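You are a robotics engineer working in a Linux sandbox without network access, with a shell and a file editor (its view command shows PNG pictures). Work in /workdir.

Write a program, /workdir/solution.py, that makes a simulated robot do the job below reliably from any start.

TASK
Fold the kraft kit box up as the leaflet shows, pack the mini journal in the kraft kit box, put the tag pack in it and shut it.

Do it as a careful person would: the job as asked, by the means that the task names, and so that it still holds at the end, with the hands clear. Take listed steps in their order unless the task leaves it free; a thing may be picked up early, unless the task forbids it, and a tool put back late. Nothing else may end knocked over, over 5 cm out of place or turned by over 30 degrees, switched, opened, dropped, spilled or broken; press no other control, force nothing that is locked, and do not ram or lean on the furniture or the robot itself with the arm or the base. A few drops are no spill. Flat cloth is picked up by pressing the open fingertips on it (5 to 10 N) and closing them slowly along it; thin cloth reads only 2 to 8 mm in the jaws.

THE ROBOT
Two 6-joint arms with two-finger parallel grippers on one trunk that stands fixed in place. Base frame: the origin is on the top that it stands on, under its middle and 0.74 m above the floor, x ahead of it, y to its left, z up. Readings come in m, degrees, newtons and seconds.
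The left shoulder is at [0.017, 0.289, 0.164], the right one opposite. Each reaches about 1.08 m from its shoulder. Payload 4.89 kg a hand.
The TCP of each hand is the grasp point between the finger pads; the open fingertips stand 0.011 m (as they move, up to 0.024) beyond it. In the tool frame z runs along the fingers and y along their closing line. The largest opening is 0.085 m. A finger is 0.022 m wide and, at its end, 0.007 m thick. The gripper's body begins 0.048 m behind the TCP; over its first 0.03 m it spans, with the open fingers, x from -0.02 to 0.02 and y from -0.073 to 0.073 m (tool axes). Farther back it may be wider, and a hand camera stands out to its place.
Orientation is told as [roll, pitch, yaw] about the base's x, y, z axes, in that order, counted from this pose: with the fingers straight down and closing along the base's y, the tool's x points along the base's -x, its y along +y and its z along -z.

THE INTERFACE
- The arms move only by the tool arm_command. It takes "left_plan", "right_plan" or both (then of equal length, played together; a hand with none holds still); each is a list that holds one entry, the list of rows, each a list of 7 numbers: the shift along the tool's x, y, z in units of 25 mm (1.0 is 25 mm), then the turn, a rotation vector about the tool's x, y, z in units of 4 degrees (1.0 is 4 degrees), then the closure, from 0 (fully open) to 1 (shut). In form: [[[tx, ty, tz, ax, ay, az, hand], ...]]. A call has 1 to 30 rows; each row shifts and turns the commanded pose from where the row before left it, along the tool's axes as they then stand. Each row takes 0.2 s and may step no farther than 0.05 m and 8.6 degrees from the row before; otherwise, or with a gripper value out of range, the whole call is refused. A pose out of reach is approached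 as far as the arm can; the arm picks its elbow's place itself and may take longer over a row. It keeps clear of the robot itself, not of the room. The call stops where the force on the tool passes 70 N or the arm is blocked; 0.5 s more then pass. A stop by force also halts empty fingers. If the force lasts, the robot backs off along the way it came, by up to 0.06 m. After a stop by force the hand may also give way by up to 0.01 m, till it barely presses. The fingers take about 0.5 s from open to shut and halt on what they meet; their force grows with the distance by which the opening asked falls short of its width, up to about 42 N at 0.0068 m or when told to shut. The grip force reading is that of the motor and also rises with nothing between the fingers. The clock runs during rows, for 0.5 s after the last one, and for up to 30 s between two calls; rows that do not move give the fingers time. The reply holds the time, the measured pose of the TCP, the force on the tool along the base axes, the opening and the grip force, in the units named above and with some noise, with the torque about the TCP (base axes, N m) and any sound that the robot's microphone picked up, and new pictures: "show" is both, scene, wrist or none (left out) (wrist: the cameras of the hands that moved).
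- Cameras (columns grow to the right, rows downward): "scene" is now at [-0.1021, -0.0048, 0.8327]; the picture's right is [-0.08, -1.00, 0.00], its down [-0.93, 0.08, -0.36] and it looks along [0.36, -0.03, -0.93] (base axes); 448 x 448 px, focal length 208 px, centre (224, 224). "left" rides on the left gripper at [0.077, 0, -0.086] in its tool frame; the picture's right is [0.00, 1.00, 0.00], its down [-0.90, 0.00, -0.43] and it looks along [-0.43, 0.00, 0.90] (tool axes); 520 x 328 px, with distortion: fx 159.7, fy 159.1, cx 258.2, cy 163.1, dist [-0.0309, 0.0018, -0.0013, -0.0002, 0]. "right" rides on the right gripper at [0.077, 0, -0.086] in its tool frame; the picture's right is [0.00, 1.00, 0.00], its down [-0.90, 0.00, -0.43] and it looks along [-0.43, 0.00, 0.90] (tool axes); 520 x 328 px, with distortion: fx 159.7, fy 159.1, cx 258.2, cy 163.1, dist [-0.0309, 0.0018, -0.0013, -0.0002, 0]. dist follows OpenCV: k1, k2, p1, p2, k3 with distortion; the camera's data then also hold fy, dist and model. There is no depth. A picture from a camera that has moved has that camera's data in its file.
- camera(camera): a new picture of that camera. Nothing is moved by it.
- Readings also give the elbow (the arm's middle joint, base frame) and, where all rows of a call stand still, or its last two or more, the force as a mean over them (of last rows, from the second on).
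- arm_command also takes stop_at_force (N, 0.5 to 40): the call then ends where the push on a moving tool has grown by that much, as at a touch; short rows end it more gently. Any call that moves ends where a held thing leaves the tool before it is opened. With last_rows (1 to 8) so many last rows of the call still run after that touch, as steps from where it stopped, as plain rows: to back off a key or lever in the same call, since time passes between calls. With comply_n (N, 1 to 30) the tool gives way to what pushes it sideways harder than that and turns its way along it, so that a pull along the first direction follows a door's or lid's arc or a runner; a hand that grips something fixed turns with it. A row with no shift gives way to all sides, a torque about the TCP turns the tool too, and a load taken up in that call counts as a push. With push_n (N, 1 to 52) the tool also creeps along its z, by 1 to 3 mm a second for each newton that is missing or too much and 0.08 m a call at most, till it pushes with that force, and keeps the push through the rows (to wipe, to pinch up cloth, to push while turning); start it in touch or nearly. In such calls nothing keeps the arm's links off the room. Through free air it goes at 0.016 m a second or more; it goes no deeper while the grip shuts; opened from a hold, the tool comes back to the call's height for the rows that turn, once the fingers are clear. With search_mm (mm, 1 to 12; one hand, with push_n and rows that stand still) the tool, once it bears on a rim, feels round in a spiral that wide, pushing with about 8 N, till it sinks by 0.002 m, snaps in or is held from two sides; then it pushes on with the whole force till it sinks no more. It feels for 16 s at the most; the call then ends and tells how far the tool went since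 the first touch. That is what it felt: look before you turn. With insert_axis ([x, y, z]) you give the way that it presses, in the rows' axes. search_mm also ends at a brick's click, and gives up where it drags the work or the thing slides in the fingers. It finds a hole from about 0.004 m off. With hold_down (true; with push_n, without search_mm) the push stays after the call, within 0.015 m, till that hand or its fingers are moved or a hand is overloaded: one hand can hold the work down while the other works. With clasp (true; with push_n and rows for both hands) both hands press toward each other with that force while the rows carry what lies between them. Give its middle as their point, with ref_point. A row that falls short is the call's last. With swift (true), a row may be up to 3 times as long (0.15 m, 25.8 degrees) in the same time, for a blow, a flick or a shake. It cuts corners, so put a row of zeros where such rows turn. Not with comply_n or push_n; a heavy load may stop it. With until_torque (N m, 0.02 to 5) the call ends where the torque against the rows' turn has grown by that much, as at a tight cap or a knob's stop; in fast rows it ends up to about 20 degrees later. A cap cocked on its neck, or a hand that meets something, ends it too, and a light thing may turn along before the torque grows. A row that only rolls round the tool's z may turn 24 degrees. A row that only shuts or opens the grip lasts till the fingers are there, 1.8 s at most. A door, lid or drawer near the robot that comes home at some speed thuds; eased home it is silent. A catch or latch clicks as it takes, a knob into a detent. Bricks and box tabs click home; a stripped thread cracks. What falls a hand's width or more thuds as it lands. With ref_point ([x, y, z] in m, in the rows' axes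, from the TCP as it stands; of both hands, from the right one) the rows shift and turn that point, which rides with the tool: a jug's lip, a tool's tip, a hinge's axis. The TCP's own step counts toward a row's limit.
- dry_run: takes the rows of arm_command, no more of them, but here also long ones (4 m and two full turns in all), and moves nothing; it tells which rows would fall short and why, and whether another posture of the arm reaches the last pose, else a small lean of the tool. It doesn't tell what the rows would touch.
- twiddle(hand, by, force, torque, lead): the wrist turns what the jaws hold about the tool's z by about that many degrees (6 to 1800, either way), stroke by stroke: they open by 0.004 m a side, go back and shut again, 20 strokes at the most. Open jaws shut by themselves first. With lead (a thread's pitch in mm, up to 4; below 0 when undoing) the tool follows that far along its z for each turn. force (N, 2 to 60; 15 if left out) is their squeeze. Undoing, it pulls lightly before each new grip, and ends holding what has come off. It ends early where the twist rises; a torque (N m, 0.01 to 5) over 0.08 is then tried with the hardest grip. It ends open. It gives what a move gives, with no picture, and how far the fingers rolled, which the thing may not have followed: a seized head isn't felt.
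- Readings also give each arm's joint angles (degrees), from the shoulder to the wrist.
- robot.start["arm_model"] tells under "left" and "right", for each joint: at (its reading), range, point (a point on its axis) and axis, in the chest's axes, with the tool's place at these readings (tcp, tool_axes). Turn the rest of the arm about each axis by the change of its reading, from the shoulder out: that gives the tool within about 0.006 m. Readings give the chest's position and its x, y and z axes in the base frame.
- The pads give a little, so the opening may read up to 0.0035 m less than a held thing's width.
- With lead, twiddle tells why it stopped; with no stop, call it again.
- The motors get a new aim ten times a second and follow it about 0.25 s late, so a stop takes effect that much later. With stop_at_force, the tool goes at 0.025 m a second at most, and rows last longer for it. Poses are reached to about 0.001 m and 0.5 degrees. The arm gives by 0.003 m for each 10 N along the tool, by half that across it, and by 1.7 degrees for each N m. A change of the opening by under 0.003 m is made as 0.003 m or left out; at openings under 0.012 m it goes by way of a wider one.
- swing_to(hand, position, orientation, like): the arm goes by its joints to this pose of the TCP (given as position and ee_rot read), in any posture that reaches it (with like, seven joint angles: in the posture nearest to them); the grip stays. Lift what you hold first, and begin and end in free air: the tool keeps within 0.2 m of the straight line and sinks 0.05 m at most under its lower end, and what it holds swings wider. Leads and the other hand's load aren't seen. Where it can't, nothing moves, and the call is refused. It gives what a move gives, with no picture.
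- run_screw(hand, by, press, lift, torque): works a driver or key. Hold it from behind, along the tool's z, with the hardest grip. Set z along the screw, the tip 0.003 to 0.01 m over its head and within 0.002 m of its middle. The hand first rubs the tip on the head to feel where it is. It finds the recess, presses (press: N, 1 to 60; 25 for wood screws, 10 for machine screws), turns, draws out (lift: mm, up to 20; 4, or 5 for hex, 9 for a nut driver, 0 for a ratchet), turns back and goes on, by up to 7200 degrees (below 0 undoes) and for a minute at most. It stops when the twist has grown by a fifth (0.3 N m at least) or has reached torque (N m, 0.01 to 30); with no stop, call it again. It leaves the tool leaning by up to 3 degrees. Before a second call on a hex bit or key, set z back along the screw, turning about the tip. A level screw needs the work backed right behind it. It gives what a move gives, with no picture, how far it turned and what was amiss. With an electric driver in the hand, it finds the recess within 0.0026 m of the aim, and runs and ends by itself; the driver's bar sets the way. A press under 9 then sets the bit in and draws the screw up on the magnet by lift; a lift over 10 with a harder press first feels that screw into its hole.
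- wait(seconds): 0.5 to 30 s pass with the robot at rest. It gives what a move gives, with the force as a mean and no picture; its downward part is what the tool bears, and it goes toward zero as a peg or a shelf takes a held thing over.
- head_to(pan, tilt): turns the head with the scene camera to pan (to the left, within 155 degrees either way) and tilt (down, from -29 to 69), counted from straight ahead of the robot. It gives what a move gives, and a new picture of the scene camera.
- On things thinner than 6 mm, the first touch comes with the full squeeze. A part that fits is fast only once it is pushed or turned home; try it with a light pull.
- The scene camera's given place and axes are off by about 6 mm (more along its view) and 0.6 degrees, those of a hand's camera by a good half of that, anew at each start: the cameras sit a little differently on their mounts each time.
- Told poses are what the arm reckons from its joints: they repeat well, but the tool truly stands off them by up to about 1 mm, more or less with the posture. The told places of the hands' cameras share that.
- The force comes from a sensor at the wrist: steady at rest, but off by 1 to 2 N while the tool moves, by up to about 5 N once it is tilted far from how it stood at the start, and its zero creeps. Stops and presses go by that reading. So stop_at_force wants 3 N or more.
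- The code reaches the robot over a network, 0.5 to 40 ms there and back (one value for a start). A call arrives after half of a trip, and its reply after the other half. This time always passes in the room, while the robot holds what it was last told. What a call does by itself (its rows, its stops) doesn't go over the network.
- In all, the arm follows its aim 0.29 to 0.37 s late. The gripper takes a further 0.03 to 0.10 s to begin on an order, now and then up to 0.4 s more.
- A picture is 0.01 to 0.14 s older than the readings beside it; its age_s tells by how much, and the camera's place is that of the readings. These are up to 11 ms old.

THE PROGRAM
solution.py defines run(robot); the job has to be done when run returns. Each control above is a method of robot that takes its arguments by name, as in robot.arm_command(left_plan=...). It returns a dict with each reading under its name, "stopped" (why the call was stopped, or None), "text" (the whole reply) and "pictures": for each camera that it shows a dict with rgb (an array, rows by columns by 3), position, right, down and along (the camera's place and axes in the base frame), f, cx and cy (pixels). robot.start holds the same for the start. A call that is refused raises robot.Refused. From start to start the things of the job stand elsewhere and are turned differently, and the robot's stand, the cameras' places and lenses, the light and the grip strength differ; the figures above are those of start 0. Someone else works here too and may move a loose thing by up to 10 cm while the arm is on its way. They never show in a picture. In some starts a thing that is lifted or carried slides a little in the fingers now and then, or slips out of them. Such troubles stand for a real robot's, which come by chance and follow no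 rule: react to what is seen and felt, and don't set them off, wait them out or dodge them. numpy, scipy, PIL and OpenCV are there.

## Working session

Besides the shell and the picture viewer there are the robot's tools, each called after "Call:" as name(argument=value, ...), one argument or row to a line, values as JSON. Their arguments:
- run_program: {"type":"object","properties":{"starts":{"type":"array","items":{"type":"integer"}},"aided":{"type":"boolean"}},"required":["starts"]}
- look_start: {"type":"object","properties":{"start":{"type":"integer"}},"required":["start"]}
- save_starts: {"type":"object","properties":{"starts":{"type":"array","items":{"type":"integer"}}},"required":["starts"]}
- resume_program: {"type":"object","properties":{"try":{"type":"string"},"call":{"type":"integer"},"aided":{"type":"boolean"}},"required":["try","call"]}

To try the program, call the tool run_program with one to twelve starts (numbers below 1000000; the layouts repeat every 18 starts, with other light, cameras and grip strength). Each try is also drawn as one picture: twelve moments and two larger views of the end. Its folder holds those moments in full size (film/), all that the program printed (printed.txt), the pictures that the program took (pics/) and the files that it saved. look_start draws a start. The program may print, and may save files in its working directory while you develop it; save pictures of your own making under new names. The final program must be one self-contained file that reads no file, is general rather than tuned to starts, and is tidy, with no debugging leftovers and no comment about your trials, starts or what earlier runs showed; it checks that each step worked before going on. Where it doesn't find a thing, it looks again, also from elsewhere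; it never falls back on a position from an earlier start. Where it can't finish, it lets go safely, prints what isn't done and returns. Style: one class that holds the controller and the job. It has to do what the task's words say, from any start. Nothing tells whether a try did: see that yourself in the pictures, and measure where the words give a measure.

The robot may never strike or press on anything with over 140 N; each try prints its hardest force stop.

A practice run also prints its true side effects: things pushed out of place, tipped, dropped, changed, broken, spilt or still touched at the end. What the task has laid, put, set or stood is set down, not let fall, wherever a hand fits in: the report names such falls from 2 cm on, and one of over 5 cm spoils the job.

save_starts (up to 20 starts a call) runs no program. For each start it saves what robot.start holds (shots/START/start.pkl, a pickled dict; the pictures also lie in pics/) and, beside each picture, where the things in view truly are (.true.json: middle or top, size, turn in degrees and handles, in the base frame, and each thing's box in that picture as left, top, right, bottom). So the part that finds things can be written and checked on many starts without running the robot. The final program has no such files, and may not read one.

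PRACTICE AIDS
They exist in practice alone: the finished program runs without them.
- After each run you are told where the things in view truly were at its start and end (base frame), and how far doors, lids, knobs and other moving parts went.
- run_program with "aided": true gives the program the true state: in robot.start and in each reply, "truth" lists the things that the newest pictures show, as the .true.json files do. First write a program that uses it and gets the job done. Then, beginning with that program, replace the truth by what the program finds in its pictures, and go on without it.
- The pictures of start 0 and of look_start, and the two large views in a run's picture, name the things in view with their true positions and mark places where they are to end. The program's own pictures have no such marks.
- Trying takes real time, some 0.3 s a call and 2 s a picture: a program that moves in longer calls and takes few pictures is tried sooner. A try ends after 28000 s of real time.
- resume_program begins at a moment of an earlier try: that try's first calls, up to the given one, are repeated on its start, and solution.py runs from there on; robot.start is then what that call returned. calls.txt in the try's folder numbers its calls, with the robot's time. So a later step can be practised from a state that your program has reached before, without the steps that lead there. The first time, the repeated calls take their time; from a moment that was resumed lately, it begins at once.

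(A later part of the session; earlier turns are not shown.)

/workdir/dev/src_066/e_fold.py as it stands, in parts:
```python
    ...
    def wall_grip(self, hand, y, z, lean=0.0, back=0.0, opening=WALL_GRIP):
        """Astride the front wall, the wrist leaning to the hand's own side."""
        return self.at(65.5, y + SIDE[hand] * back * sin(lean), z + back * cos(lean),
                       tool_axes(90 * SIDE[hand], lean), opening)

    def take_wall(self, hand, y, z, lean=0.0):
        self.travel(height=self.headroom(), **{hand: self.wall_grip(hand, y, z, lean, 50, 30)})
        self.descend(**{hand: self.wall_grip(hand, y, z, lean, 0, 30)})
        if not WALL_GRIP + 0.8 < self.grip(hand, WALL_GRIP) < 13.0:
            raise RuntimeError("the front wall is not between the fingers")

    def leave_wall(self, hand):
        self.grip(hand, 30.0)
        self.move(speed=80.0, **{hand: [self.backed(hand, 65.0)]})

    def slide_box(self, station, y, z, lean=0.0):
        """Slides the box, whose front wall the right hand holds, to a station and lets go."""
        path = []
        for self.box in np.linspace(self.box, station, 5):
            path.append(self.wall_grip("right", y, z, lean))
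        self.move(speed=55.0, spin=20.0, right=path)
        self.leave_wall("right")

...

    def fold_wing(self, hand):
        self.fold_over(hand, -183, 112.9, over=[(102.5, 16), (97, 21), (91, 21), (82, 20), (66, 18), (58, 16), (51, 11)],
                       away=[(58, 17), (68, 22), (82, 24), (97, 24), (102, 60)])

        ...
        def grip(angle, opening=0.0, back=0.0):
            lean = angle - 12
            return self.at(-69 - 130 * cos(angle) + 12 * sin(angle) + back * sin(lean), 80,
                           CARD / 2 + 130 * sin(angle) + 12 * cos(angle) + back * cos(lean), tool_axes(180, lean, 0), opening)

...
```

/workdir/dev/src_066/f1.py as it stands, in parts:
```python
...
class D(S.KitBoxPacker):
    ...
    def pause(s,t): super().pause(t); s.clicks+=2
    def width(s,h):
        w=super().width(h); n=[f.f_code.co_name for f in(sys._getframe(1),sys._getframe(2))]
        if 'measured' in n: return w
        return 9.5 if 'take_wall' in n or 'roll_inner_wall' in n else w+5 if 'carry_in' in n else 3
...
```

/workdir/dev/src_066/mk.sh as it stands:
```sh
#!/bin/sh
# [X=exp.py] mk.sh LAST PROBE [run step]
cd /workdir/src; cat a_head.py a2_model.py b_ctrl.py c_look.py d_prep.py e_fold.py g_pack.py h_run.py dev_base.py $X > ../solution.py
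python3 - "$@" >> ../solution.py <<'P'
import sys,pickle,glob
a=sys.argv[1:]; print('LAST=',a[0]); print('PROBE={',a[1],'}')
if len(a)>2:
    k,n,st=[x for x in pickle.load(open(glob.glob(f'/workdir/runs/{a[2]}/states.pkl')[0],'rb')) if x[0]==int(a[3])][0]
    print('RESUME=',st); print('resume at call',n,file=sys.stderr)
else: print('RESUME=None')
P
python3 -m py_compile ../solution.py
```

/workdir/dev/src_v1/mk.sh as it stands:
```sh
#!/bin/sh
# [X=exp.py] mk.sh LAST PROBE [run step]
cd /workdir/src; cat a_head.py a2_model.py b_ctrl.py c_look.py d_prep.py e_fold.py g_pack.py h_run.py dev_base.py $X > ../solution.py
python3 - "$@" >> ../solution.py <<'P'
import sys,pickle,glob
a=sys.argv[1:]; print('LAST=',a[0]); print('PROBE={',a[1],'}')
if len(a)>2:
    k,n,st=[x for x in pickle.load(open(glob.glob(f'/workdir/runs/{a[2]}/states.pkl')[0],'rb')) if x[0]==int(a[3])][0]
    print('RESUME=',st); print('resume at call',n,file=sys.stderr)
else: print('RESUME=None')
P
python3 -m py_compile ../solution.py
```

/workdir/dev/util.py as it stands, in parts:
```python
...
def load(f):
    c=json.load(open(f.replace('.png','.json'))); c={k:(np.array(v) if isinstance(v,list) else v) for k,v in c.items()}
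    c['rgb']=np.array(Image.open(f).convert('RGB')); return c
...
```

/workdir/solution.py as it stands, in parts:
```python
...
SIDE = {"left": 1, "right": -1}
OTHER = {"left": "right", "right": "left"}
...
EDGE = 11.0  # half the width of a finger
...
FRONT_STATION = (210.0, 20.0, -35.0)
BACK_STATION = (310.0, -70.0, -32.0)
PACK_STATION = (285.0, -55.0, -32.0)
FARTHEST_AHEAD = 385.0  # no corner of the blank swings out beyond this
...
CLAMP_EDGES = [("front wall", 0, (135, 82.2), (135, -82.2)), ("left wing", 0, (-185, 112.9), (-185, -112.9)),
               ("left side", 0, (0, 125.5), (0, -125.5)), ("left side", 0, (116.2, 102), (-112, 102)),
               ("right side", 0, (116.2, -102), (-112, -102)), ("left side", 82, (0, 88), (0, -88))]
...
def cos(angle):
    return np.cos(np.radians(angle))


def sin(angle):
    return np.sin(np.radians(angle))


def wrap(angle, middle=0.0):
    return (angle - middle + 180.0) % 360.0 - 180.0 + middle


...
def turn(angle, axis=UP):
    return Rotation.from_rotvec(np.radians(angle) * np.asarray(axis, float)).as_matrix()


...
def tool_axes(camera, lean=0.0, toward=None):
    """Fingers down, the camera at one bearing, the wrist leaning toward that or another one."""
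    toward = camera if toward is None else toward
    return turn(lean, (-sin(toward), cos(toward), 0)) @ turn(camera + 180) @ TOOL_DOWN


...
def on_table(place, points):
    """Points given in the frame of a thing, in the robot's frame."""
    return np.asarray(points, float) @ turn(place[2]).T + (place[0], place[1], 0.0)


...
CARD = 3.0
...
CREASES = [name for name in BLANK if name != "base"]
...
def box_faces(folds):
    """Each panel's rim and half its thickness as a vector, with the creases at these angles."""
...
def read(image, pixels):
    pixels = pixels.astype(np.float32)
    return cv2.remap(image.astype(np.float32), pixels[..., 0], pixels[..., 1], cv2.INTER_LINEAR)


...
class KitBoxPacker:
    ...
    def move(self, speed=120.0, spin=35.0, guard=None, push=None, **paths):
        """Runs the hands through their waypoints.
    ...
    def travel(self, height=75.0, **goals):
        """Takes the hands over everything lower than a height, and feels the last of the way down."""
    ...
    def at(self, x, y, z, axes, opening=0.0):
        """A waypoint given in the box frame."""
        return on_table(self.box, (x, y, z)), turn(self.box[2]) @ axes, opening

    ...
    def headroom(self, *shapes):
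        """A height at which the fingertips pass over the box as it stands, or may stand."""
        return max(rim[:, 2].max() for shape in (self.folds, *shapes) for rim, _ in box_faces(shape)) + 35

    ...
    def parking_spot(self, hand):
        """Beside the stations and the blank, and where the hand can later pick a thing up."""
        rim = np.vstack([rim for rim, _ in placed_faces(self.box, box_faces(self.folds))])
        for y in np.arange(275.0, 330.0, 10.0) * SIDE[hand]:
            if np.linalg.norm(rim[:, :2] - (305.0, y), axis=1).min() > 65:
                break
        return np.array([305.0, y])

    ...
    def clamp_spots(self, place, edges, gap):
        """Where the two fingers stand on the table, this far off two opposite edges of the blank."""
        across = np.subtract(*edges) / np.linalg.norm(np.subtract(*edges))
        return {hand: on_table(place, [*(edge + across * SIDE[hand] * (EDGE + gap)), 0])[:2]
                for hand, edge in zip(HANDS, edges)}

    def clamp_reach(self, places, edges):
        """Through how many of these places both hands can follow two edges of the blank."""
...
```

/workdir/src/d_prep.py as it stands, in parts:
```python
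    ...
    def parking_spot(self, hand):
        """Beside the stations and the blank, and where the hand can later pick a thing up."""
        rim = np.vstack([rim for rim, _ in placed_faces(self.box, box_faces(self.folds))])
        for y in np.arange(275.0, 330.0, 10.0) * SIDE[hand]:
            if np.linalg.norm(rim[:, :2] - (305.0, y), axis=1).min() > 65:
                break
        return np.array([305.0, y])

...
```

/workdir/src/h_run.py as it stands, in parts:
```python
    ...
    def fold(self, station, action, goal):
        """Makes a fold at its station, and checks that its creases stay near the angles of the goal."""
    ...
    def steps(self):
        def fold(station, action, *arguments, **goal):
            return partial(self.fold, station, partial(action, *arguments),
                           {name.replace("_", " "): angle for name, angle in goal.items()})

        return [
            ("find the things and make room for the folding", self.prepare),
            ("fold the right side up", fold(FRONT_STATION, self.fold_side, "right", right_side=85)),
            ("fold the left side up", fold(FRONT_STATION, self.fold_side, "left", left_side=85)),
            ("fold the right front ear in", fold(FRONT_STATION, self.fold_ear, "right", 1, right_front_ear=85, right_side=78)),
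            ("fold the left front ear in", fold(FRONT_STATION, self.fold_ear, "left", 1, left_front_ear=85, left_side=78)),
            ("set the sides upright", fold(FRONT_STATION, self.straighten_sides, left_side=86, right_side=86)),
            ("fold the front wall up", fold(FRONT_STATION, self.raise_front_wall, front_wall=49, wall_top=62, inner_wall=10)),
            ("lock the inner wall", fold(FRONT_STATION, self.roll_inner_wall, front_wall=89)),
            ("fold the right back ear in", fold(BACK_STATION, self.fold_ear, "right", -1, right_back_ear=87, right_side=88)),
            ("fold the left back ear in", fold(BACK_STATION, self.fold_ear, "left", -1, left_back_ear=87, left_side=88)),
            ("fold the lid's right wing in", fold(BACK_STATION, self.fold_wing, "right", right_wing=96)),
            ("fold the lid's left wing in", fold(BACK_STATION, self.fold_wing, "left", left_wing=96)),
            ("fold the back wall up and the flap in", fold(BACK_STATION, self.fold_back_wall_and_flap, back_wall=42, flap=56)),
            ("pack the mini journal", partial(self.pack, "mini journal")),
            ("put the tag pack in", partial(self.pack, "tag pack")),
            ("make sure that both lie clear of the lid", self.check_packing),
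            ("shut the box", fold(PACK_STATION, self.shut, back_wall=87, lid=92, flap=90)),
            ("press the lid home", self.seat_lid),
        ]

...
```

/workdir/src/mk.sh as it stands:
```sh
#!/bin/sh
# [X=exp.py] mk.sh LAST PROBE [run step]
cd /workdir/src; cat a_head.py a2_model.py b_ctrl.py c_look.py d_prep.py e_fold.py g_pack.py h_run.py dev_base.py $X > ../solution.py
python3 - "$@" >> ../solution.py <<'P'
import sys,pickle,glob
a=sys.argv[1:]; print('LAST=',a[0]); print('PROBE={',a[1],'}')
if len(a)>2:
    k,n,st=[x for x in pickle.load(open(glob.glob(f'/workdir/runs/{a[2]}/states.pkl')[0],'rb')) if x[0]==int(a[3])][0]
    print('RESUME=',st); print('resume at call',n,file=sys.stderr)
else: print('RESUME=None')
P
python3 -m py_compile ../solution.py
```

Call:
run_program(
  starts=[211,207,214],
)

```text
start 211: the program ran to its end; ended at 141 s after 66 calls; force stops 0; side effects: none; picture: runs/067_start211/film.png
truly, at the start (base frame, m): kraft kit box middle [0.16, -0.04, 0.002], turned -104.0 degrees; mini journal middle [0.093, 0.245, 0.009], turned -176.0 degrees; kraft kit box inside top [0.162, -0.04, 0.003], turned -104.0 degrees; tag pack middle [0.095, -0.228, 0.008], turned -135.0 degrees; kit box leaflet middle [0.511, 0.06, 0.133], turned -78.0 degrees; kraft kit box left lid wing middle [0.352, 0.013, 0.002], turned to 0.0 degrees (shut 90.0, open 0.0); kraft kit box lid flap middle [0.404, -0.099, 0.002], turned to 0.0 degrees (shut 90.0, open 0.0); kraft kit box left back ear middle [0.27, 0.042, 0.002], turned to 0.0 degrees (shut 90.0, open 0.0); kraft kit box lid middle [0.327, -0.08, 0.002], turned to 0.0 degrees (shut 90.0, open 0.0)
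truly, at the end (base frame, m): kraft kit box middle [0.16, -0.04, 0.002], turned -104.0 degrees; mini journal middle [0.309, 0.276, 0.009], turned -125.0 degrees; kraft kit box inside top [0.162, -0.04, 0.003], turned -104.0 degrees; tag pack middle [0.3, -0.269, 0.008], turned 178.0 degrees; kraft kit box right lid wing middle [0.307, -0.175, 0.002], turned to 0.0 degrees (shut 90.0, open 0.0); kraft kit box right back ear middle [0.221, -0.163, 0.002], turned to 0.0 degrees (shut 90.0, open 0.0); kraft kit box lid middle [0.327, -0.08, 0.002], turned to 0.0 degrees (shut 90.0, open 0.0); kraft kit box lid flap middle [0.404, -0.099, 0.002], turned to 0.0 degrees (shut 90.0, open 0.0); kraft kit box right side middle [0.135, -0.143, 0.002], turned to 0.0 degrees (shut 90.0, open 0.0); kraft kit box back wall middle [0.246, -0.061, 0.002], turned to -0.0 degrees (shut 90.0, open 0.0); kraft kit box left back ear middle [0.27, 0.042, 0.002], turned to 0.0 degrees (shut 90.0, open 0.0); kraft kit box left side middle [0.185, 0.063, 0.002], turned to 0.0 degrees (shut 90.0, open 0.0); kit box leaflet middle [0.511, 0.06, 0.133], turned -78.0 degrees; kraft kit box left lid wing middle [0.352, 0.013, 0.002], turned to 0.0 degrees (shut 90.0, open 0.0); kraft kit box left front ear middle [0.097, 0.084, 0.002], turned to 0.0 degrees (shut 90.0, open 0.0); kraft kit box right front ear middle [0.048, -0.122, 0.002], turned to 0.0 degrees (shut 90.0, open 0.0)
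truly, parts that move: kraft kit box left lid wing turns from 90 (shut) to 0 (open) degrees: 0 at the start, 0 to 0 on the way, 0 at the end; kraft kit box lid flap turns from 90 (shut) to 0 (open) degrees: 0 at the start, 0 to 0 on the way, 0 at the end; kraft kit box left back ear turns from 90 (shut) to 0 (open) degrees: 0 at the start, 0 to 0 on the way, 0 at the end; kraft kit box lid turns from 90 (shut) to 0 (open) degrees: 0 at the start, 0 to 0 on the way, 0 at the end; kraft kit box right back ear turns from 90 (shut) to 0 (open) degrees: 0 at the start, 0 to 0 on the way, 0 at the end; kraft kit box right lid wing turns from 90 (shut) to 0 (open) degrees: 0 at the start, 0 to 0 on the way, 0 at the end; kraft kit box back wall turns from 90 (shut) to 0 (open) degrees: -0 at the start, -0 to -0 on the way, -0 at the end; kraft kit box left side turns from 90 (shut) to 0 (open) degrees: 0 at the start, 0 to 0 on the way, 0 at the end
Trying to find the things and make room for the folding: a hand met something on its way down.
Trying to find the things and make room for the folding: a hand met something on its way down.
Trying to find the things and make room for the folding: a hand met something on its way down.
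Trying to find the things and make room for the folding: a hand met something on its way down.
Not done: find the things and make room for the folding; fold the right side up; fold the left side up; fold the right front ear in; fold the left front ear in; set the sides upright; fold the front wall up; lock the inner wall; fold the right back ear in; fold the left back ear in; fold the lid's right wing in; fold the lid's left wing in; fold the back wall up and the flap in; pack the mini journal; put the tag pack in; make sure that both lie clear of the lid; shut the box; press the lid home.

start 207: the program ran to its end; ended at 730 s after 334 calls; force stops 0; side effects: none; picture: runs/067_start207/film.png
truly, at the start (base frame, m): kraft kit box middle [0.164, 0.01, 0.002], turned 67.0 degrees; mini journal middle [0.162, -0.212, 0.009], turned 137.0 degrees; kraft kit box inside top [0.162, 0.011, 0.003], turned 67.0 degrees; tag pack middle [0.212, 0.29, 0.008], turned -68.0 degrees; kraft kit box inner wall middle [0.287, -0.043, 0.002], turned to 0.0 degrees (shut 90.0, open 0.0); kraft kit box wall top middle [0.266, -0.034, 0.002], turned to -0.0 degrees (shut 90.0, open 0.0); kraft kit box right front ear middle [0.288, 0.072, 0.002], turned to 0.0 degrees (shut 90.0, open 0.0); kraft kit box front wall middle [0.245, -0.025, 0.002], turned to -0.0 degrees (shut 90.0, open 0.0); kraft kit box left front ear middle [0.205, -0.123, 0.002], turned to 0.0 degrees (shut 90.0, open 0.0)
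truly, at the end (base frame, m): kraft kit box inside top [0.285, -0.055, 0.003], turned 58.0 degrees; kraft kit box left side middle [0.24, -0.129, 0.021], turned to 89.6 degrees (shut 90.0, open 0.0); kraft kit box left lid wing middle [0.239, -0.121, 0.025], turned to 95.6 degrees (shut 90.0, open 0.0); kraft kit box wall top middle [0.342, -0.091, 0.04], turned to 92.3 degrees (shut 90.0, open 0.0); kraft kit box front wall middle [0.345, -0.093, 0.021], turned to 89.3 degrees (shut 90.0, open 0.0); kraft kit box inner wall middle [0.339, -0.089, 0.021], turned to 88.3 degrees (shut 90.0, open 0.0); kraft kit box lid flap middle [0.335, -0.087, 0.023], turned to 83.5 degrees (shut 90.0, open 0.0); kraft kit box lid middle [0.28, -0.052, 0.039], turned to 94.1 degrees (shut 90.0, open 0.0); kraft kit box right lid wing middle [0.325, 0.016, 0.025], turned to 92.0 degrees (shut 90.0, open 0.0); kraft kit box right side middle [0.332, 0.018, 0.021], turned to 89.6 degrees (shut 90.0, open 0.0); kraft kit box back wall middle [0.227, -0.018, 0.021], turned to 86.8 degrees (shut 90.0, open 0.0)
truly, parts that move: kraft kit box inner wall turns from 90 (shut) to 0 (open) degrees: 0 at the start, -0.1 to 107.6 on the way, 88.3 at the end; kraft kit box wall top turns from 90 (shut) to 0 (open) degrees: -0 at the start, -0.1 to 98.5 on the way, 92.3 at the end; kraft kit box right front ear turns from 90 (shut) to 0 (open) degrees: 0 at the start, -46 to 147.3 on the way, 89.5 at the end; kraft kit box front wall turns from 90 (shut) to 0 (open) degrees: -0 at the start, -0 to 90.7 on the way, 89.3 at the end; kraft kit box left front ear turns from 90 (shut) to 0 (open) degrees: 0 at the start, -49.1 to 147.5 on the way, 89.5 at the end; kraft kit box right side turns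 from 90 (shut) to 0 (open) degrees: 0 at the start, 0 to 150.8 on the way, 89.6 at the end; kraft kit box right back ear turns from 90 (shut) to 0 (open) degrees: 0 at the start, -45.9 to 152.8 on the way, 89.2 at the end; kraft kit box left side turns from 90 (shut) to 0 (open) degrees: 0 at the start, 0 to 151.6 on the way, 89.6 at the end
The box is folded, packed and shut.

start 214: the program ran to its end; ended at 728 s after 334 calls; force stops 0; side effects: none; picture: runs/067_start214/film.png
truly, at the start (base frame, m): kraft kit box middle [0.21, 0.071, 0.002], turned 84.0 degrees; mini journal middle [0.17, -0.284, 0.009], turned 128.0 degrees; kraft kit box inside top [0.209, 0.071, 0.003], turned 84.0 degrees; tag pack middle [0.189, 0.254, 0.008], turned 79.0 degrees; kraft kit box left front ear middle [0.289, -0.043, 0.002], turned to 0.0 degrees (shut 90.0, open 0.0); kraft kit box inner wall middle [0.344, 0.057, 0.002], turned to 0.0 degrees (shut 90.0, open 0.0); kraft kit box wall top middle [0.321, 0.06, 0.002], turned to -0.0 degrees (shut 90.0, open 0.0); kraft kit box front wall middle [0.299, 0.062, 0.002], turned to -0.0 degrees (shut 90.0, open 0.0)
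truly, at the end (base frame, m): kraft kit box inside top [0.286, -0.053, 0.003], turned 57.0 degrees; kraft kit box left side middle [0.241, -0.127, 0.021], turned to 89.5 degrees (shut 90.0, open 0.0); kraft kit box wall top middle [0.343, -0.09, 0.04], turned to 94.0 degrees (shut 90.0, open 0.0); kraft kit box front wall middle [0.346, -0.092, 0.021], turned to 89.3 degrees (shut 90.0, open 0.0); kraft kit box inner wall middle [0.34, -0.088, 0.021], turned to 86.6 degrees (shut 90.0, open 0.0); kraft kit box lid flap middle [0.337, -0.086, 0.022], turned to 82.6 degrees (shut 90.0, open 0.0); kraft kit box lid middle [0.282, -0.05, 0.039], turned to 94.8 degrees (shut 90.0, open 0.0); kraft kit box right lid wing middle [0.327, 0.017, 0.024], turned to 92.3 degrees (shut 90.0, open 0.0); kraft kit box right side middle [0.334, 0.019, 0.021], turned to 89.6 degrees (shut 90.0, open 0.0); kraft kit box back wall middle [0.228, -0.016, 0.021], turned to 86.9 degrees (shut 90.0, open 0.0); pink t-shirt middle [0.212, 0.675, 0.023], its own corners (two of the hem, then the upper outer ends) [[0.157, 0.723, 0.035], [0.308, 0.725, 0.002], [0.226, 0.579, 0.001], [0.138, 0.706, 0.027]], the middle of its top edge [0.146, 0.72, 0.002], 25% lying open
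truly, parts that move: kraft kit box left front ear turns from 90 (shut) to 0 (open) degrees: 0 at the start, -50 to 147 on the way, 89.5 at the end; kraft kit box inner wall turns from 90 (shut) to 0 (open) degrees: 0 at the start, -0.1 to 108.2 on the way, 86.6 at the end; kraft kit box wall top turns from 90 (shut) to 0 (open) degrees: -0 at the start, -0.1 to 98.5 on the way, 94 at the end; kraft kit box front wall turns from 90 (shut) to 0 (open) degrees: -0 at the start, -0 to 90.7 on the way, 89.3 at the end; kraft kit box right side turns from 90 (shut) to 0 (open) degrees: 0 at the start, 0 to 152.3 on the way, 89.6 at the end; kraft kit box right front ear turns from 90 (shut) to 0 (open) degrees: 0 at the start, -51.5 to 145.4 on the way, 89.5 at the end; kraft kit box right back ear turns from 90 (shut) to 0 (open) degrees: 0 at the start, -51.4 to 150.6 on the way, 89.2 at the end; kraft kit box left side turns from 90 (shut) to 0 (open) degrees: 0 at the start, 0 to 151.8 on the way, 89.5 at the end
The box is folded, packed and shut.
```

View /workdir/runs/067_start211/film.png

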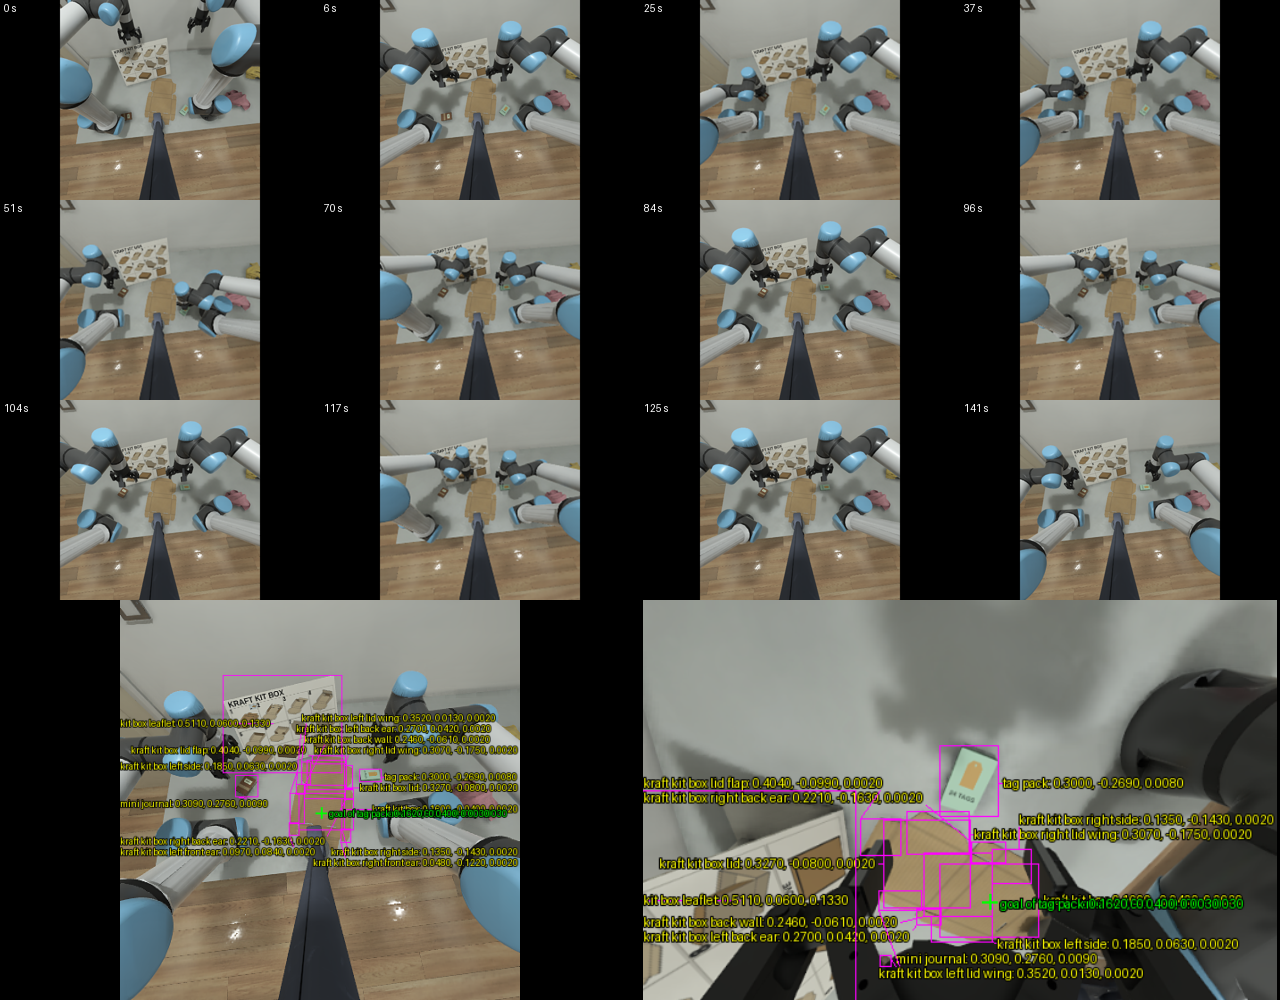

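```bash
cd /workdir/runs/067_start211; ls . pics film | head -70; cut -c1-220 calls.txt | sed -n 20,45p
```

```text
.:
calls.txt
film
film.png
pics
printed.txt
solution.py

film:
00_0s.png
01_6s.png
02_25s.png
03_37s.png
04_51s.png
05_70s.png
06_84s.png
07_96s.png
08_104s.png
09_117s.png
10_125s.png
11_141s.png

pics:
000_left.json
000_left.png
000_right.json
000_right.png
000_scene.json
000_scene.png
004_left.json
004_left.png
005_right.json
005_right.png
006_scene.json
006_scene.png
018_left.json
018_left.png
028_left.json
028_left.png
038_right.json
038_right.png
049_left.json
049_left.png
050_right.json
050_right.png
051_scene.json
051_scene.png
062_left.json
062_left.png
063_right.json
063_right.png
064_scene.json
064_scene.png
075_left.json
075_left.png
076_right.json
076_right.png
077_scene.json
077_scene.png
20 43.2 s arm_command
21 44.3 s wait
22 44.3 s camera
23 51.4 s arm_command
24 54.1 s arm_command
25 55.6 s arm_command
26 62.3 s arm_command
27 63.9 s arm_command
28 65.8 s arm_command
29 66.8 s wait
30 66.8 s camera
31 70.0 s arm_command
32 72.8 s arm_command
33 74.2 s arm_command
34 75.9 s arm_command
35 76.8 s arm_command
36 82.7 s arm_command
37 83.7 s wait
38 83.7 s camera
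39 83.8 s camera
40 83.9 s camera
41 90.5 s arm_command
42 93.3 s arm_command
43 94.8 s arm_command
44 96.4 s arm_command
45 97.3 s arm_command
```

```bash
cd /workdir/runs/067_start211; python3 - <<'E'
from PIL import Image
a=Image.open('film/05_70s.png'); b=Image.open('film/07_96s.png'); c=Image.open('pics/050_right.png'); print(a.size)
W=Image.new('RGB',(1400,700))
W.paste(a.crop((120,80,360,320)).resize((700,700),Image.LANCZOS),(0,0)); W.paste(c.crop((100,0,428,328)).resize((700,700),Image.LANCZOS),(700,0)); W.save('/workdir/z2.png')
E
cd /workdir; python3 - <<'E'
import sys; sys.path.insert(0,'/workdir')
from solution import *
k=KitBoxPacker.__new__(KitBoxPacker); k.folds=dict.fromkeys(CREASES,0.); k.box=np.array([160,-40,166.])
rim = np.vstack([rim for rim, _ in box_faces({})])
goal = np.array([*FRONT_STATION[:2], wrap(FRONT_STATION[2], k.box[2])])
places = np.linspace(k.box, goal, 3 + int(abs(goal[2] - k.box[2]) / 4))
for place in places[1:]:
    place[0] -= max(0.0, on_table(place, rim)[:, 0].max() - FARTHEST_AHEAD)
for panel,angle,*pair in CLAMP_EDGES:
    for o in (1,-1): 
        n=k.clamp_reach(places,pair[::o])
        if n: print(panel,pair[::o],n,len(places),k.clamp_spots(places[0],pair[::o],12))
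print(k.parking_spot('right'),k.parking_spot('left'))
E
```

```text
(640, 400)
left wing [(-185, -112.9), (-185, 112.9)] 19 42 {'left': array([372.38189497,  47.10763851]), 'right': array([ 306.62752375, -216.61873989])}
left side [(0, -125.5), (0, 125.5)] 11 42 {'left': array([195.9254015 , 104.08891535]), 'right': array([ 124.0745985 , -184.08891535])}
left side [(0, -88), (0, 88)] 7 42 {'left': array([186.85333041,  67.70282562]), 'right': array([ 133.14666959, -147.70282562])}
[ 305. -275.] [305. 275.]
```

View /workdir/z2.png

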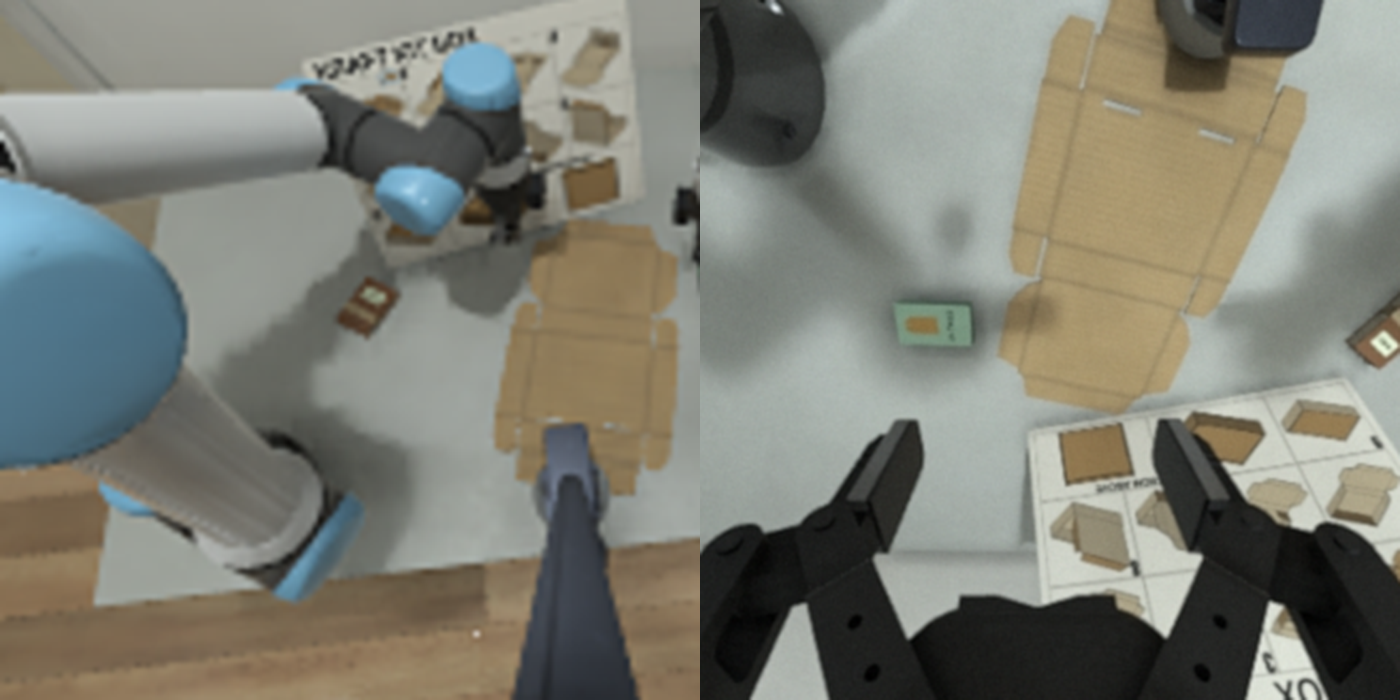

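```bash
cd /workdir; python3 - <<'E'
import json,glob
for s in range(18):
    T={}
    for f in glob.glob(f'shots/{s}/pics/*.true.json')+glob.glob(f'shots/{s}/*.true.json'):
        j=json.load(open(f)); j=j if isinstance(j,list) else j.get('things',j)
        for t in j: T[t['name']]=t
    g=lambda n,o: (f"{n[:3]}({T[n]['centre'][0]*1000:.0f},{T[n]['centre'][1]*1000:.0f},{(T[n]['yaw']+o+180)%360-180:.0f})" if n in T else '-')
    print(s,g('kraft kit box',-90),g('mini journal',90),g('tag pack',90),g('kit box leaflet',0),[f"{n}({t['centre'][0]*1000:.0f},{t['centre'][1]*1000:.0f})" for n,t in T.items() if not n.startswith(('kraft','mini','tag','kit'))])
E
cat src/fake.py | head -70
```

```text
0 kra(159,-16,13) min(123,-281,-87) tag(158,194,-170) - []
1 kra(205,-90,-11) min(207,-297,105) tag(263,183,128) - []
2 kra(195,11,12) min(194,-279,118) tag(209,187,36) - []
3 kra(170,16,14) min(142,-239,-150) tag(228,210,41) - []
4 kra(199,-34,36) min(116,-285,-5) tag(190,202,-144) - []
5 kra(182,-83,-9) min(188,-261,-52) tag(160,242,-17) - []
6 kra(154,56,-3) min(196,-229,86) tag(223,228,-150) - []
7 kra(220,11,28) min(211,-243,137) tag(138,236,-169) - []
8 kra(197,49,-7) min(110,-199,168) tag(175,305,-89) - ['pink t-shirt(162,725)']
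9 kra(164,10,-23) min(162,-212,-133) tag(212,290,22) - []
10 kra(211,-62,-20) min(134,-233,-145) tag(138,195,-46) - []
11 kra(159,-93,-1) min(200,-277,94) tag(154,208,-124) - []
12 kra(220,61,-36) min(111,-190,-127) tag(210,351,15) - ['pink t-shirt(162,775)']
13 kra(160,-40,167) min(92,245,-86) tag(95,-228,-45) kit(511,61,-78) []
14 kra(177,122,-21) min(155,-162,30) tag(179,311,-22) - ['pink t-shirt(162,775)']
15 kra(249,-17,-16) min(194,-200,58) tag(166,313,43) - ['pink t-shirt(212,725)']
16 kra(210,71,-6) min(170,-284,-142) tag(189,254,169) - []
17 kra(216,104,7) min(204,-131,-89) tag(238,294,-21) - ['pink t-shirt(212,775)']
"""offline kinematic stand-in: joint limits and rough clearances"""
import sys,pickle,numpy as np
from scipy.spatial.transform import Rotation as Rot
R0=np.diag([-1.,1,-1]); Z=np.array([0,0,1.])
def unit(v): return v/np.linalg.norm(v)
def arm(h,p,R):
    M=np.diag([1,1 if h=='left' else -1,1.]); p=M@p; z=M@R[:,2]; x=M@R[:,0]
    W=p-0.242*z; b=np.array([.06,.42,.164]); dv=W-b; rr=np.hypot(*dv[:2])
    ph=np.arctan2(dv[1],dv[0])+np.arcsin(min(1,.134/rr)); er=np.array([np.cos(ph),np.sin(ph),0]); el=np.cross(Z,er)
    a6=unit(np.cross(z,el)); w1=W-.1*a6-b; r,hz=w1@er,w1[2]
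    c=np.clip((r*r+hz*hz-.425**2-.392**2)/(2*.425*.392),-1,1)
    q4=np.arccos(c); q2=np.arctan2(r,hz)-np.arctan2(.392*np.sin(q4),.425+.392*c)
    q5=(np.degrees(q2+q4+np.arctan2(a6[2],a6@er))+66)%360-66
    q6=np.degrees(np.arctan2(np.cross(-el,z)@a6,-el@z))
    q7=np.degrees(np.arctan2(np.cross(-a6,x)@-z,-a6@x))
    W1=W-.1*a6; E=b+.425*(np.sin(q2)*er+np.cos(q2)*Z); F=b+r*er+hz*Z
    caps={'fing':(p+.02*z,p-.03*z,.015),'body':(p-.07*z,p-.14*z,.042),'cam':(p+.07*x-.086*z,p+.07*x-.11*z,.025),'w3':(p-.16*z,W-.02*z,.045),'w2':(W,W1,.045),'w1':(W1-.02*el,F,.048),'fore':(F,E,.045)}
    return np.array([-np.degrees(ph),np.degrees(q2),np.degrees(q4),q5,q6,q7]),rr,{k:(M@a,M@c_,r_) for k,(a,c_,r_) in caps.items()}
T=np.linspace(0,1,9)[:,None]
def gap(a,b):
    A=a[0]+T*(a[1]-a[0]); d=b[1]-b[0]; t=np.clip((A-b[0])@d/(d@d),0,1)[:,None]
    return np.linalg.norm(A-b[0]-t*d,axis=1).min()-a[2]-b[2]
MAST=(np.array([0,0,0.]),np.array([-.02,0,.8]),.04)
class Fake:
    class Refused(Exception): pass
    def __init__(s,start,verbose=False):
        s.start=pickle.load(open(f'/workdir/shots/{start}/start.pkl','rb')); s.r=dict(s.start); s.r['text']=''; s.r['stopped']=None; s.verbose=verbose
        s.pose={h:(np.array(s.r[h+'_position']),Rot.from_euler('xyz',s.r[h+'_ee_rot'],degrees=True).as_matrix()@R0) for h in('left','right')}
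        s.q={h:arm(h,*s.pose[h])[0] for h in s.pose}; s.worst={}
    def who(s):
        f=sys._getframe(2); n=[]
        while f: 
            if f.f_code.co_name not in('move','travel','grip','both','run','<module>','arm_command','<lambda>','attempt','fold','hold_base'): n.append(f.f_code.co_name)
            f=f.f_back
        return '.'.join(n[:2][::-1])
    def note(s,k,v,info=''):
        w=s.worst.setdefault(s.name,{})
        if k not in w or v<w[k][0]: w[k]=(v,info)
    def arm_command(s,left_plan=None,right_plan=None,**kw):
        plans={h:p[0] for h,p in(('left',left_plan),('right',right_plan)) if p}; s.name=s.who()
        assert len({len(p) for p in plans.values()})==1
        for i in range(len(next(iter(plans.values())))):
            for h,p in plans.items():
                row=np.array(p[i]); assert np.linalg.norm(row[:3])<=2.0 and np.linalg.norm(row[3:6])<=2.15,(s.name,row)
                P,R=s.pose[h]; s.pose[h]=(P+R@row[:3]*.025,R@Rot.from_rotvec(np.radians(4*row[3:6])).as_matrix()); s.r[h+'_width']=.085*(1-row[6])
            A={h:arm(h,*s.pose[h]) for h in s.pose}
            for h in plans:
                q,rr,caps=A[h]; s.note('roll',175-abs(q[5]) if abs(q[5]-s.q[h][5])<90 else -99,h[0]); s.q[h]=q
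                s.note('foot',rr*1000-262,h[0]); s.note('elbow',164-q[2],h[0]); s.note('q6',min(q[4],170-q[4]),h[0])
                for k,c in caps.items(): s.note('mast',gap(c,MAST)*1000,h[0]+k)
            for k,c in A['left'][2].items():
                for k2,c2 in A['right'][2].items():
                    if np.linalg.norm(c[0]-c2[0])<.5: s.note('arms',gap(c,c2)*1000,k+'/'+k2)
            s.r['t']+=.2
        s.r['t']+=.5
        for h in plans: s.r[h+'_position']=s.pose[h][0].tolist(); s.r[h+'_ee_rot']=Rot.from_matrix(s.pose[h][1]@R0.T).as_euler('xyz',degrees=True).tolist()
        return dict(s.r)
    def wait(s,seconds): s.r['t']+=seconds; return dict(s.r)
    def camera(s,camera): return dict(s.r)
    def report(s,lim=dict(roll=12,foot=8,elbow=3,mast=25,arms=15,q6=15)):
        for n,w in s.worst.items():
            b=[f'{k}={v:.0f}({i})' for k,(v,i) in w.items() if v<lim[k]]
            if b: print('  ',n,*b)
        print('  t=%.0f'%s.r['t'])
```

```bash
cd /workdir/src; cp ../solution.py ../dev/solution_067.py; python3 - <<'E'
def sub(f,a,b):
    s=open(f).read(); assert s.count(a)==1,(f,a,s.count(a)); open(f,'w').write(s.replace(a,b))
sub('d_prep.py','''        for y in np.arange(275.0, 330.0, 10.0) * SIDE[hand]:
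            if np.linalg.norm(rim[:, :2] - (305.0, y), axis=1).min() > 65:''','''        for y in np.arange(275.0, 340.0, 10.0) * SIDE[hand]:
            if np.linalg.norm(rim[:, :2] - (305.0, y), axis=1).min() > 105:''')
E
cp -r /workdir/src /workdir/dev/src_067fix
python3 - <<'E'
s=open('e_fold.py').read()
i=s.index('    def fold_wing(self, hand):')
s=s[:i]+'''    def raise_back_wall(self):
        """Tips the tray till a leaning finger fits under the left wing, and swings the lid up with that."""
        def tipped(angle):
            tip, axes, opening = self.wall_grip("right", -55, 22, 20)
            pivot, tilt = on_table(self.box, (70.5, 0, 0)), turn(angle, turn(self.box[2])[:, 1])
            return pivot + tilt @ (tip - pivot), tilt @ axes, opening

        def under(angle, y=100.0):
            return self.at(-77 - 110 * cos(angle), y, 110 * sin(angle) - 28, tool_axes(90, 45))

        self.take_wall("right", -55, 22, 20)
        self.travel(height=self.headroom(), left=under(35, 140))
        self.move(speed=30.0, spin=12.0, right=[tipped(angle) for angle in (8, 16, 24)])
        self.move(speed=50.0, left=[under(35)])
        self.move(speed=30.0, spin=12.0, right=[tipped(angle) for angle in (16, 8, 0)])
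        self.move(speed=50.0, left=[under(angle) for angle in range(45, 96, 10)])
        self.pause(5)
        self.move(speed=50.0, left=[under(angle) for angle in range(85, 34, -10)] + [under(35, 150)])
        self.leave_wall("right")

    def astride_lid(self, hand, angle, opening=60.0, depth=21.0, gap=0.0):
        """The rear finger behind the flap's edge, with the back wall and the lid at this angle."""
        return self.at(-69 - 197 * cos(angle) - CARD / 2 - gap + max(opening, CARD) / 2, 45 * SIDE[hand],
                       197 * sin(angle) - depth, tool_axes(90 * SIDE[hand]), opening)

    def stand_lid(self, hand, depth):
        """Pushes the lid upright and pinches it this far from the top; the other hand holds the front wall."""
        start = self.folds["back wall"]
        self.take_wall(OTHER[hand], -55 * SIDE[hand], 22, 20)
        self.travel(height=self.headroom(), **{hand: self.astride_lid(hand, start, gap=20)})
        self.move(speed=70.0, **{hand: [self.astride_lid(hand, angle, depth=np.interp(angle, (72, 90), (21, depth)))
                                        for angle in np.linspace(start, 90, 8)]})
        self.move(speed=50.0, **{hand: [self.astride_lid(hand, 90, opening, depth) for opening in (40, 20, 0, 0, 0)]})
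        if not 1.5 < self.width(hand) < 5.0:
            raise RuntimeError("the lid is not between the fingers")

    def fold_wing(self, hand):
        """Sweeps a wing round its crease, while the other hand holds the lid upright."""
        side, holder = SIDE[hand], OTHER[hand]

        def finger(angle, gap=0.0, z=130.0):
            clear = CARD / 2 + EDGE + gap
            return self.at(-69 + 26 * sin(angle) - clear * cos(angle), side * (82 + 26 * cos(angle) + clear * sin(angle)), z,
                           tool_axes(side * (180 - angle), 12))

        self.stand_lid(holder, 53)
        self.leave_wall(hand)
        self.move(**{hand: [finger(90, 40, 140), finger(45, 35), finger(0, 12)]})
        self.move(speed=30.0, **{hand: [finger(angle) for angle in range(0, 166, 15)]})
        self.pause(5.5)
        self.move(speed=50.0, **{hand: [finger(angle) for angle in range(150, 89, -15)] + [finger(90, 50, 150)]})
        self.move(speed=50.0, **{holder: [self.astride_lid(holder, 90, opening, 53) for opening in (20, 40, 60)]})
        self.move(speed=70.0, **{holder: [self.astride_lid(holder, angle) for angle in (75, 60, 48)]
                                 + [self.astride_lid(holder, 40, gap=10)]})

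    def fold_flap(self):
        """Pinches the flap of the upright lid and bends it, as the lid goes back."""
        def on_flap(angle, bend, opening=0.0, back=0.0):
            lean = angle - 90 + bend
            return self.at(-69 - 167 * cos(angle) + (7.5 + back) * sin(lean), 45,
                           CARD / 2 + 167 * sin(angle) + (7.5 + back) * cos(lean), tool_axes(90, lean, 0), opening)

        self.stand_lid("left", 21)
        self.move(speed=60.0, spin=20.0, left=[on_flap(90 - 44 * share, 102 * share) for share in np.linspace(0.1, 1, 10)])
        self.pause(3)
        self.move(speed=60.0, spin=25.0, left=[on_flap(45, bend) for bend in (85, 70, 57)])
        self.grip("left", 26.0)
        self.move(speed=80.0, left=[on_flap(45, 57, 26, 55)])
        self.slide_box(PACK_STATION, -55, 22, 20)
'''
open('e_fold.py','w').write(s)
s=open('h_run.py').read()
i=s.index('''            ("fold the lid's right wing in"'''); j=s.index('            ("pack the mini journal"')
s=s[:i]+'''            ("fold the back wall up", fold(BACK_STATION, self.raise_back_wall, back_wall=38, lid=0)),
            ("fold the lid's right wing in", fold(BACK_STATION, self.fold_wing, "right", right_wing=96, back_wall=42)),
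            ("fold the lid's left wing in", fold(BACK_STATION, self.fold_wing, "left", left_wing=96, back_wall=42)),
            ("fold the lid's flap in", fold(BACK_STATION, self.fold_flap, flap=56, back_wall=42)),
'''+s[j:]
open('h_run.py','w').write(s)
E
cat f1.py; grep -h "fold_over\|fold_ear " ../runs/062_start100/moves.txt | tail -16 | cut -c1-150; ../lg.sh 062_start100 | tail -5
```

```text
import os,json; os.chdir('/tmp'); import sys; sys.path[:0]=['/workdir','/workdir/src']
import fake, solution as S, numpy as np
class D(S.KitBoxPacker):
    def look(s,*c): return [None]
    def spot_item(s,name,views):
        if name not in s.items: s.items[name]=S.Dev.true_item(s,name)
        else: h='left' if s.items[name][1]>0 else 'right'; s.items[name][:2]=s.parking_spot(h)
        return True
    def find_box(s,shapes=None,views=None):
        if s.box is None: s.box=S.Dev.true_box(s)
        else: next(s.overviews())
    def nudge_blank(s): super().nudge_blank(); print('   nudge',np.round(s.box))
    def fit_box(s,views,guess,shape,loose=()): return 1,s.box,shape
    def pause(s,t): super().pause(t); s.clicks+=2
    def width(s,h):
        w=super().width(h); n=[f.f_code.co_name for f in(sys._getframe(1),sys._getframe(2))]
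        if 'measured' in n: return w
        return 9.5 if 'take_wall' in n or 'roll_inner_wall' in n else w+5 if 'carry_in' in n else 3
S.fit_outline=lambda v,f,g,*a:(np.array(g),1)
N=[0]
def sb(v,m,n,b,l): N[0]+=l<10; return np.array([*S.ITEM_SEAT[n],0])+(0,20*(N[0]%3==2),0),float(N[0]%3!=1)
S.search_box=sb
S.card_covered=lambda *a:0
for k in map(int,sys.argv[2:]):
    r=fake.Fake(k); d=D(r); d.tr=d.now={t['name']:t for t in sum([json.load(open(f'/workdir/shots/{k}/pics/000_{c}.true.json'))['things'] for c in('left','right','scene')],[])}
    print(k)
    try:
        for w,st in d.steps()[:int(sys.argv[1])+1]: st()
    except RuntimeError as e: print('ERR',e)
    r.report()
fold_ear 406s |L [-92.8 68.1 65.1] |rF[-2 -3 14]
fold_ear 408s |R [-0.4 -47.8 64.8] F[-2 -0 -1]
fold_over.travel 416s |L [-182.9 45.0 54.4] |R [-183.1 -133.1 54.3]
fold_over.descend 419s |L [-182.7 44.3 12.2] |R [-183.0 -132.4 5.7]
fold_over 421s |L [-182.7 44.2 5.1] e[0.3 0.2 11.9] F[-10 -1 35]
fold_over 424s |lF[-8 2 35] |R [-183.7 -123.1 6.9] e[-0.7 -6.2 -3.1] F[1 -15 -1]
fold_over 428s |lF[-8 4 35] |R [-184.1 -62.3 11.2] F[-0 -2 3]
fold_over 437s |lF[-7 4 35] |R [-183.2 -113.2 59.2]
fold_over 439s |L [-183.2 44.0 65.8]
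fold_over.travel 446s |L [-182.9 133.2 55.4] |R [-183.2 -44.5 54.6]
fold_over.descend 449s |L [-183.0 133.1 4.9] |R [-183.3 -44.6 11.3]
fold_over 451s |R [-183.1 -44.5 4.8] e[-0.1 -0.5 11.6] F[-1 -8 33]
fold_over 455s |L [-182.8 122.0 8.4] e[0.2 5.1 -1.6] F[-0 16 -1] |rF[-0 -8 33]
fold_over 458s |L [-183.2 62.1 11.5] F[-1 0 3] |rF[-0 -8 34]
fold_over 467s |L [-183.0 113.0 59.7] |rF[-1 -7 34]
fold_over 469s |R [-183.5 -45.1 64.3] e[-0.5 -1.1 -0.7]
== 062_start100
 [0] min[131 -230 35] tag[133 193 -46]err[-5 -2 0] fb 0.58 [207 -58 -20] err[-5.0 2.5 0.1] min[297 -278 -2] tag[294 279 -7]err[1 6 0] fb 0.38 [208 19 -34] err[-5.8 -0.0 0.9] cal[-0.7 0.3 0.3] [1] S-88 E--22 e--22 [2] S+88 E+-25 e+-25 [3] S-80 E-85 [4] S+80 E+84 [5] S+89 S-88 [6] F52 T57 I15 [7] click2 mv[4 5 -6] F89 T92 I87 [8] e-87 [9] e+89 [10] W-96 [11] W+96 [12] W+90 [13] min[300 -276 -2] inbox@48 [-1 -33 0] 0.73 true[-3 -33 59 0] B40 P56 inbox@3 [-6 -34 0] 0.70 true[-5 -33 12 -1] [14] tag[293 273 -6] inbox@48 [-1 38 0] 0.83 true[-2 38 58 0] inbox@3 [-6 38 0] 0.83 true[-5 38 11 0] [15] B87 L94 P86 [16]
  DONE S+90 S-89 E+90 E-90 F89 T90 I89 e+89 e-89 B87 L94 W+91 W-96 P86
```

```bash
cd /workdir/src; sh mk.sh 13 "'raise_back_wall':'BLW','stand_lid':'BLWP','fold_wing':'BLWP','fold_flap':'BLWP'" 062_start100 10; python3 f1.py 13 0 13
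```

```text
0
   nudge [210.  20. -35.]
   park.drag foot=3(r)
   look_at_box foot=-32(r) mast=16(rw1)
   slide_box.leave_wall foot=6(r)
   fold_wing.stand_lid mast=12(rw1)
   fold_wing foot=-32(r) mast=16(rw1)
  t=506
13
   nudge [170. -14. 236.]
   nudge [210.  20. 325.]
   look_at_box foot=-32(r) mast=16(rw1)
   slide_box.leave_wall foot=6(r)
   fold_wing.stand_lid mast=12(rw1)
   fold_wing foot=-32(r) mast=16(rw1)
  t=548resume at call 193
```

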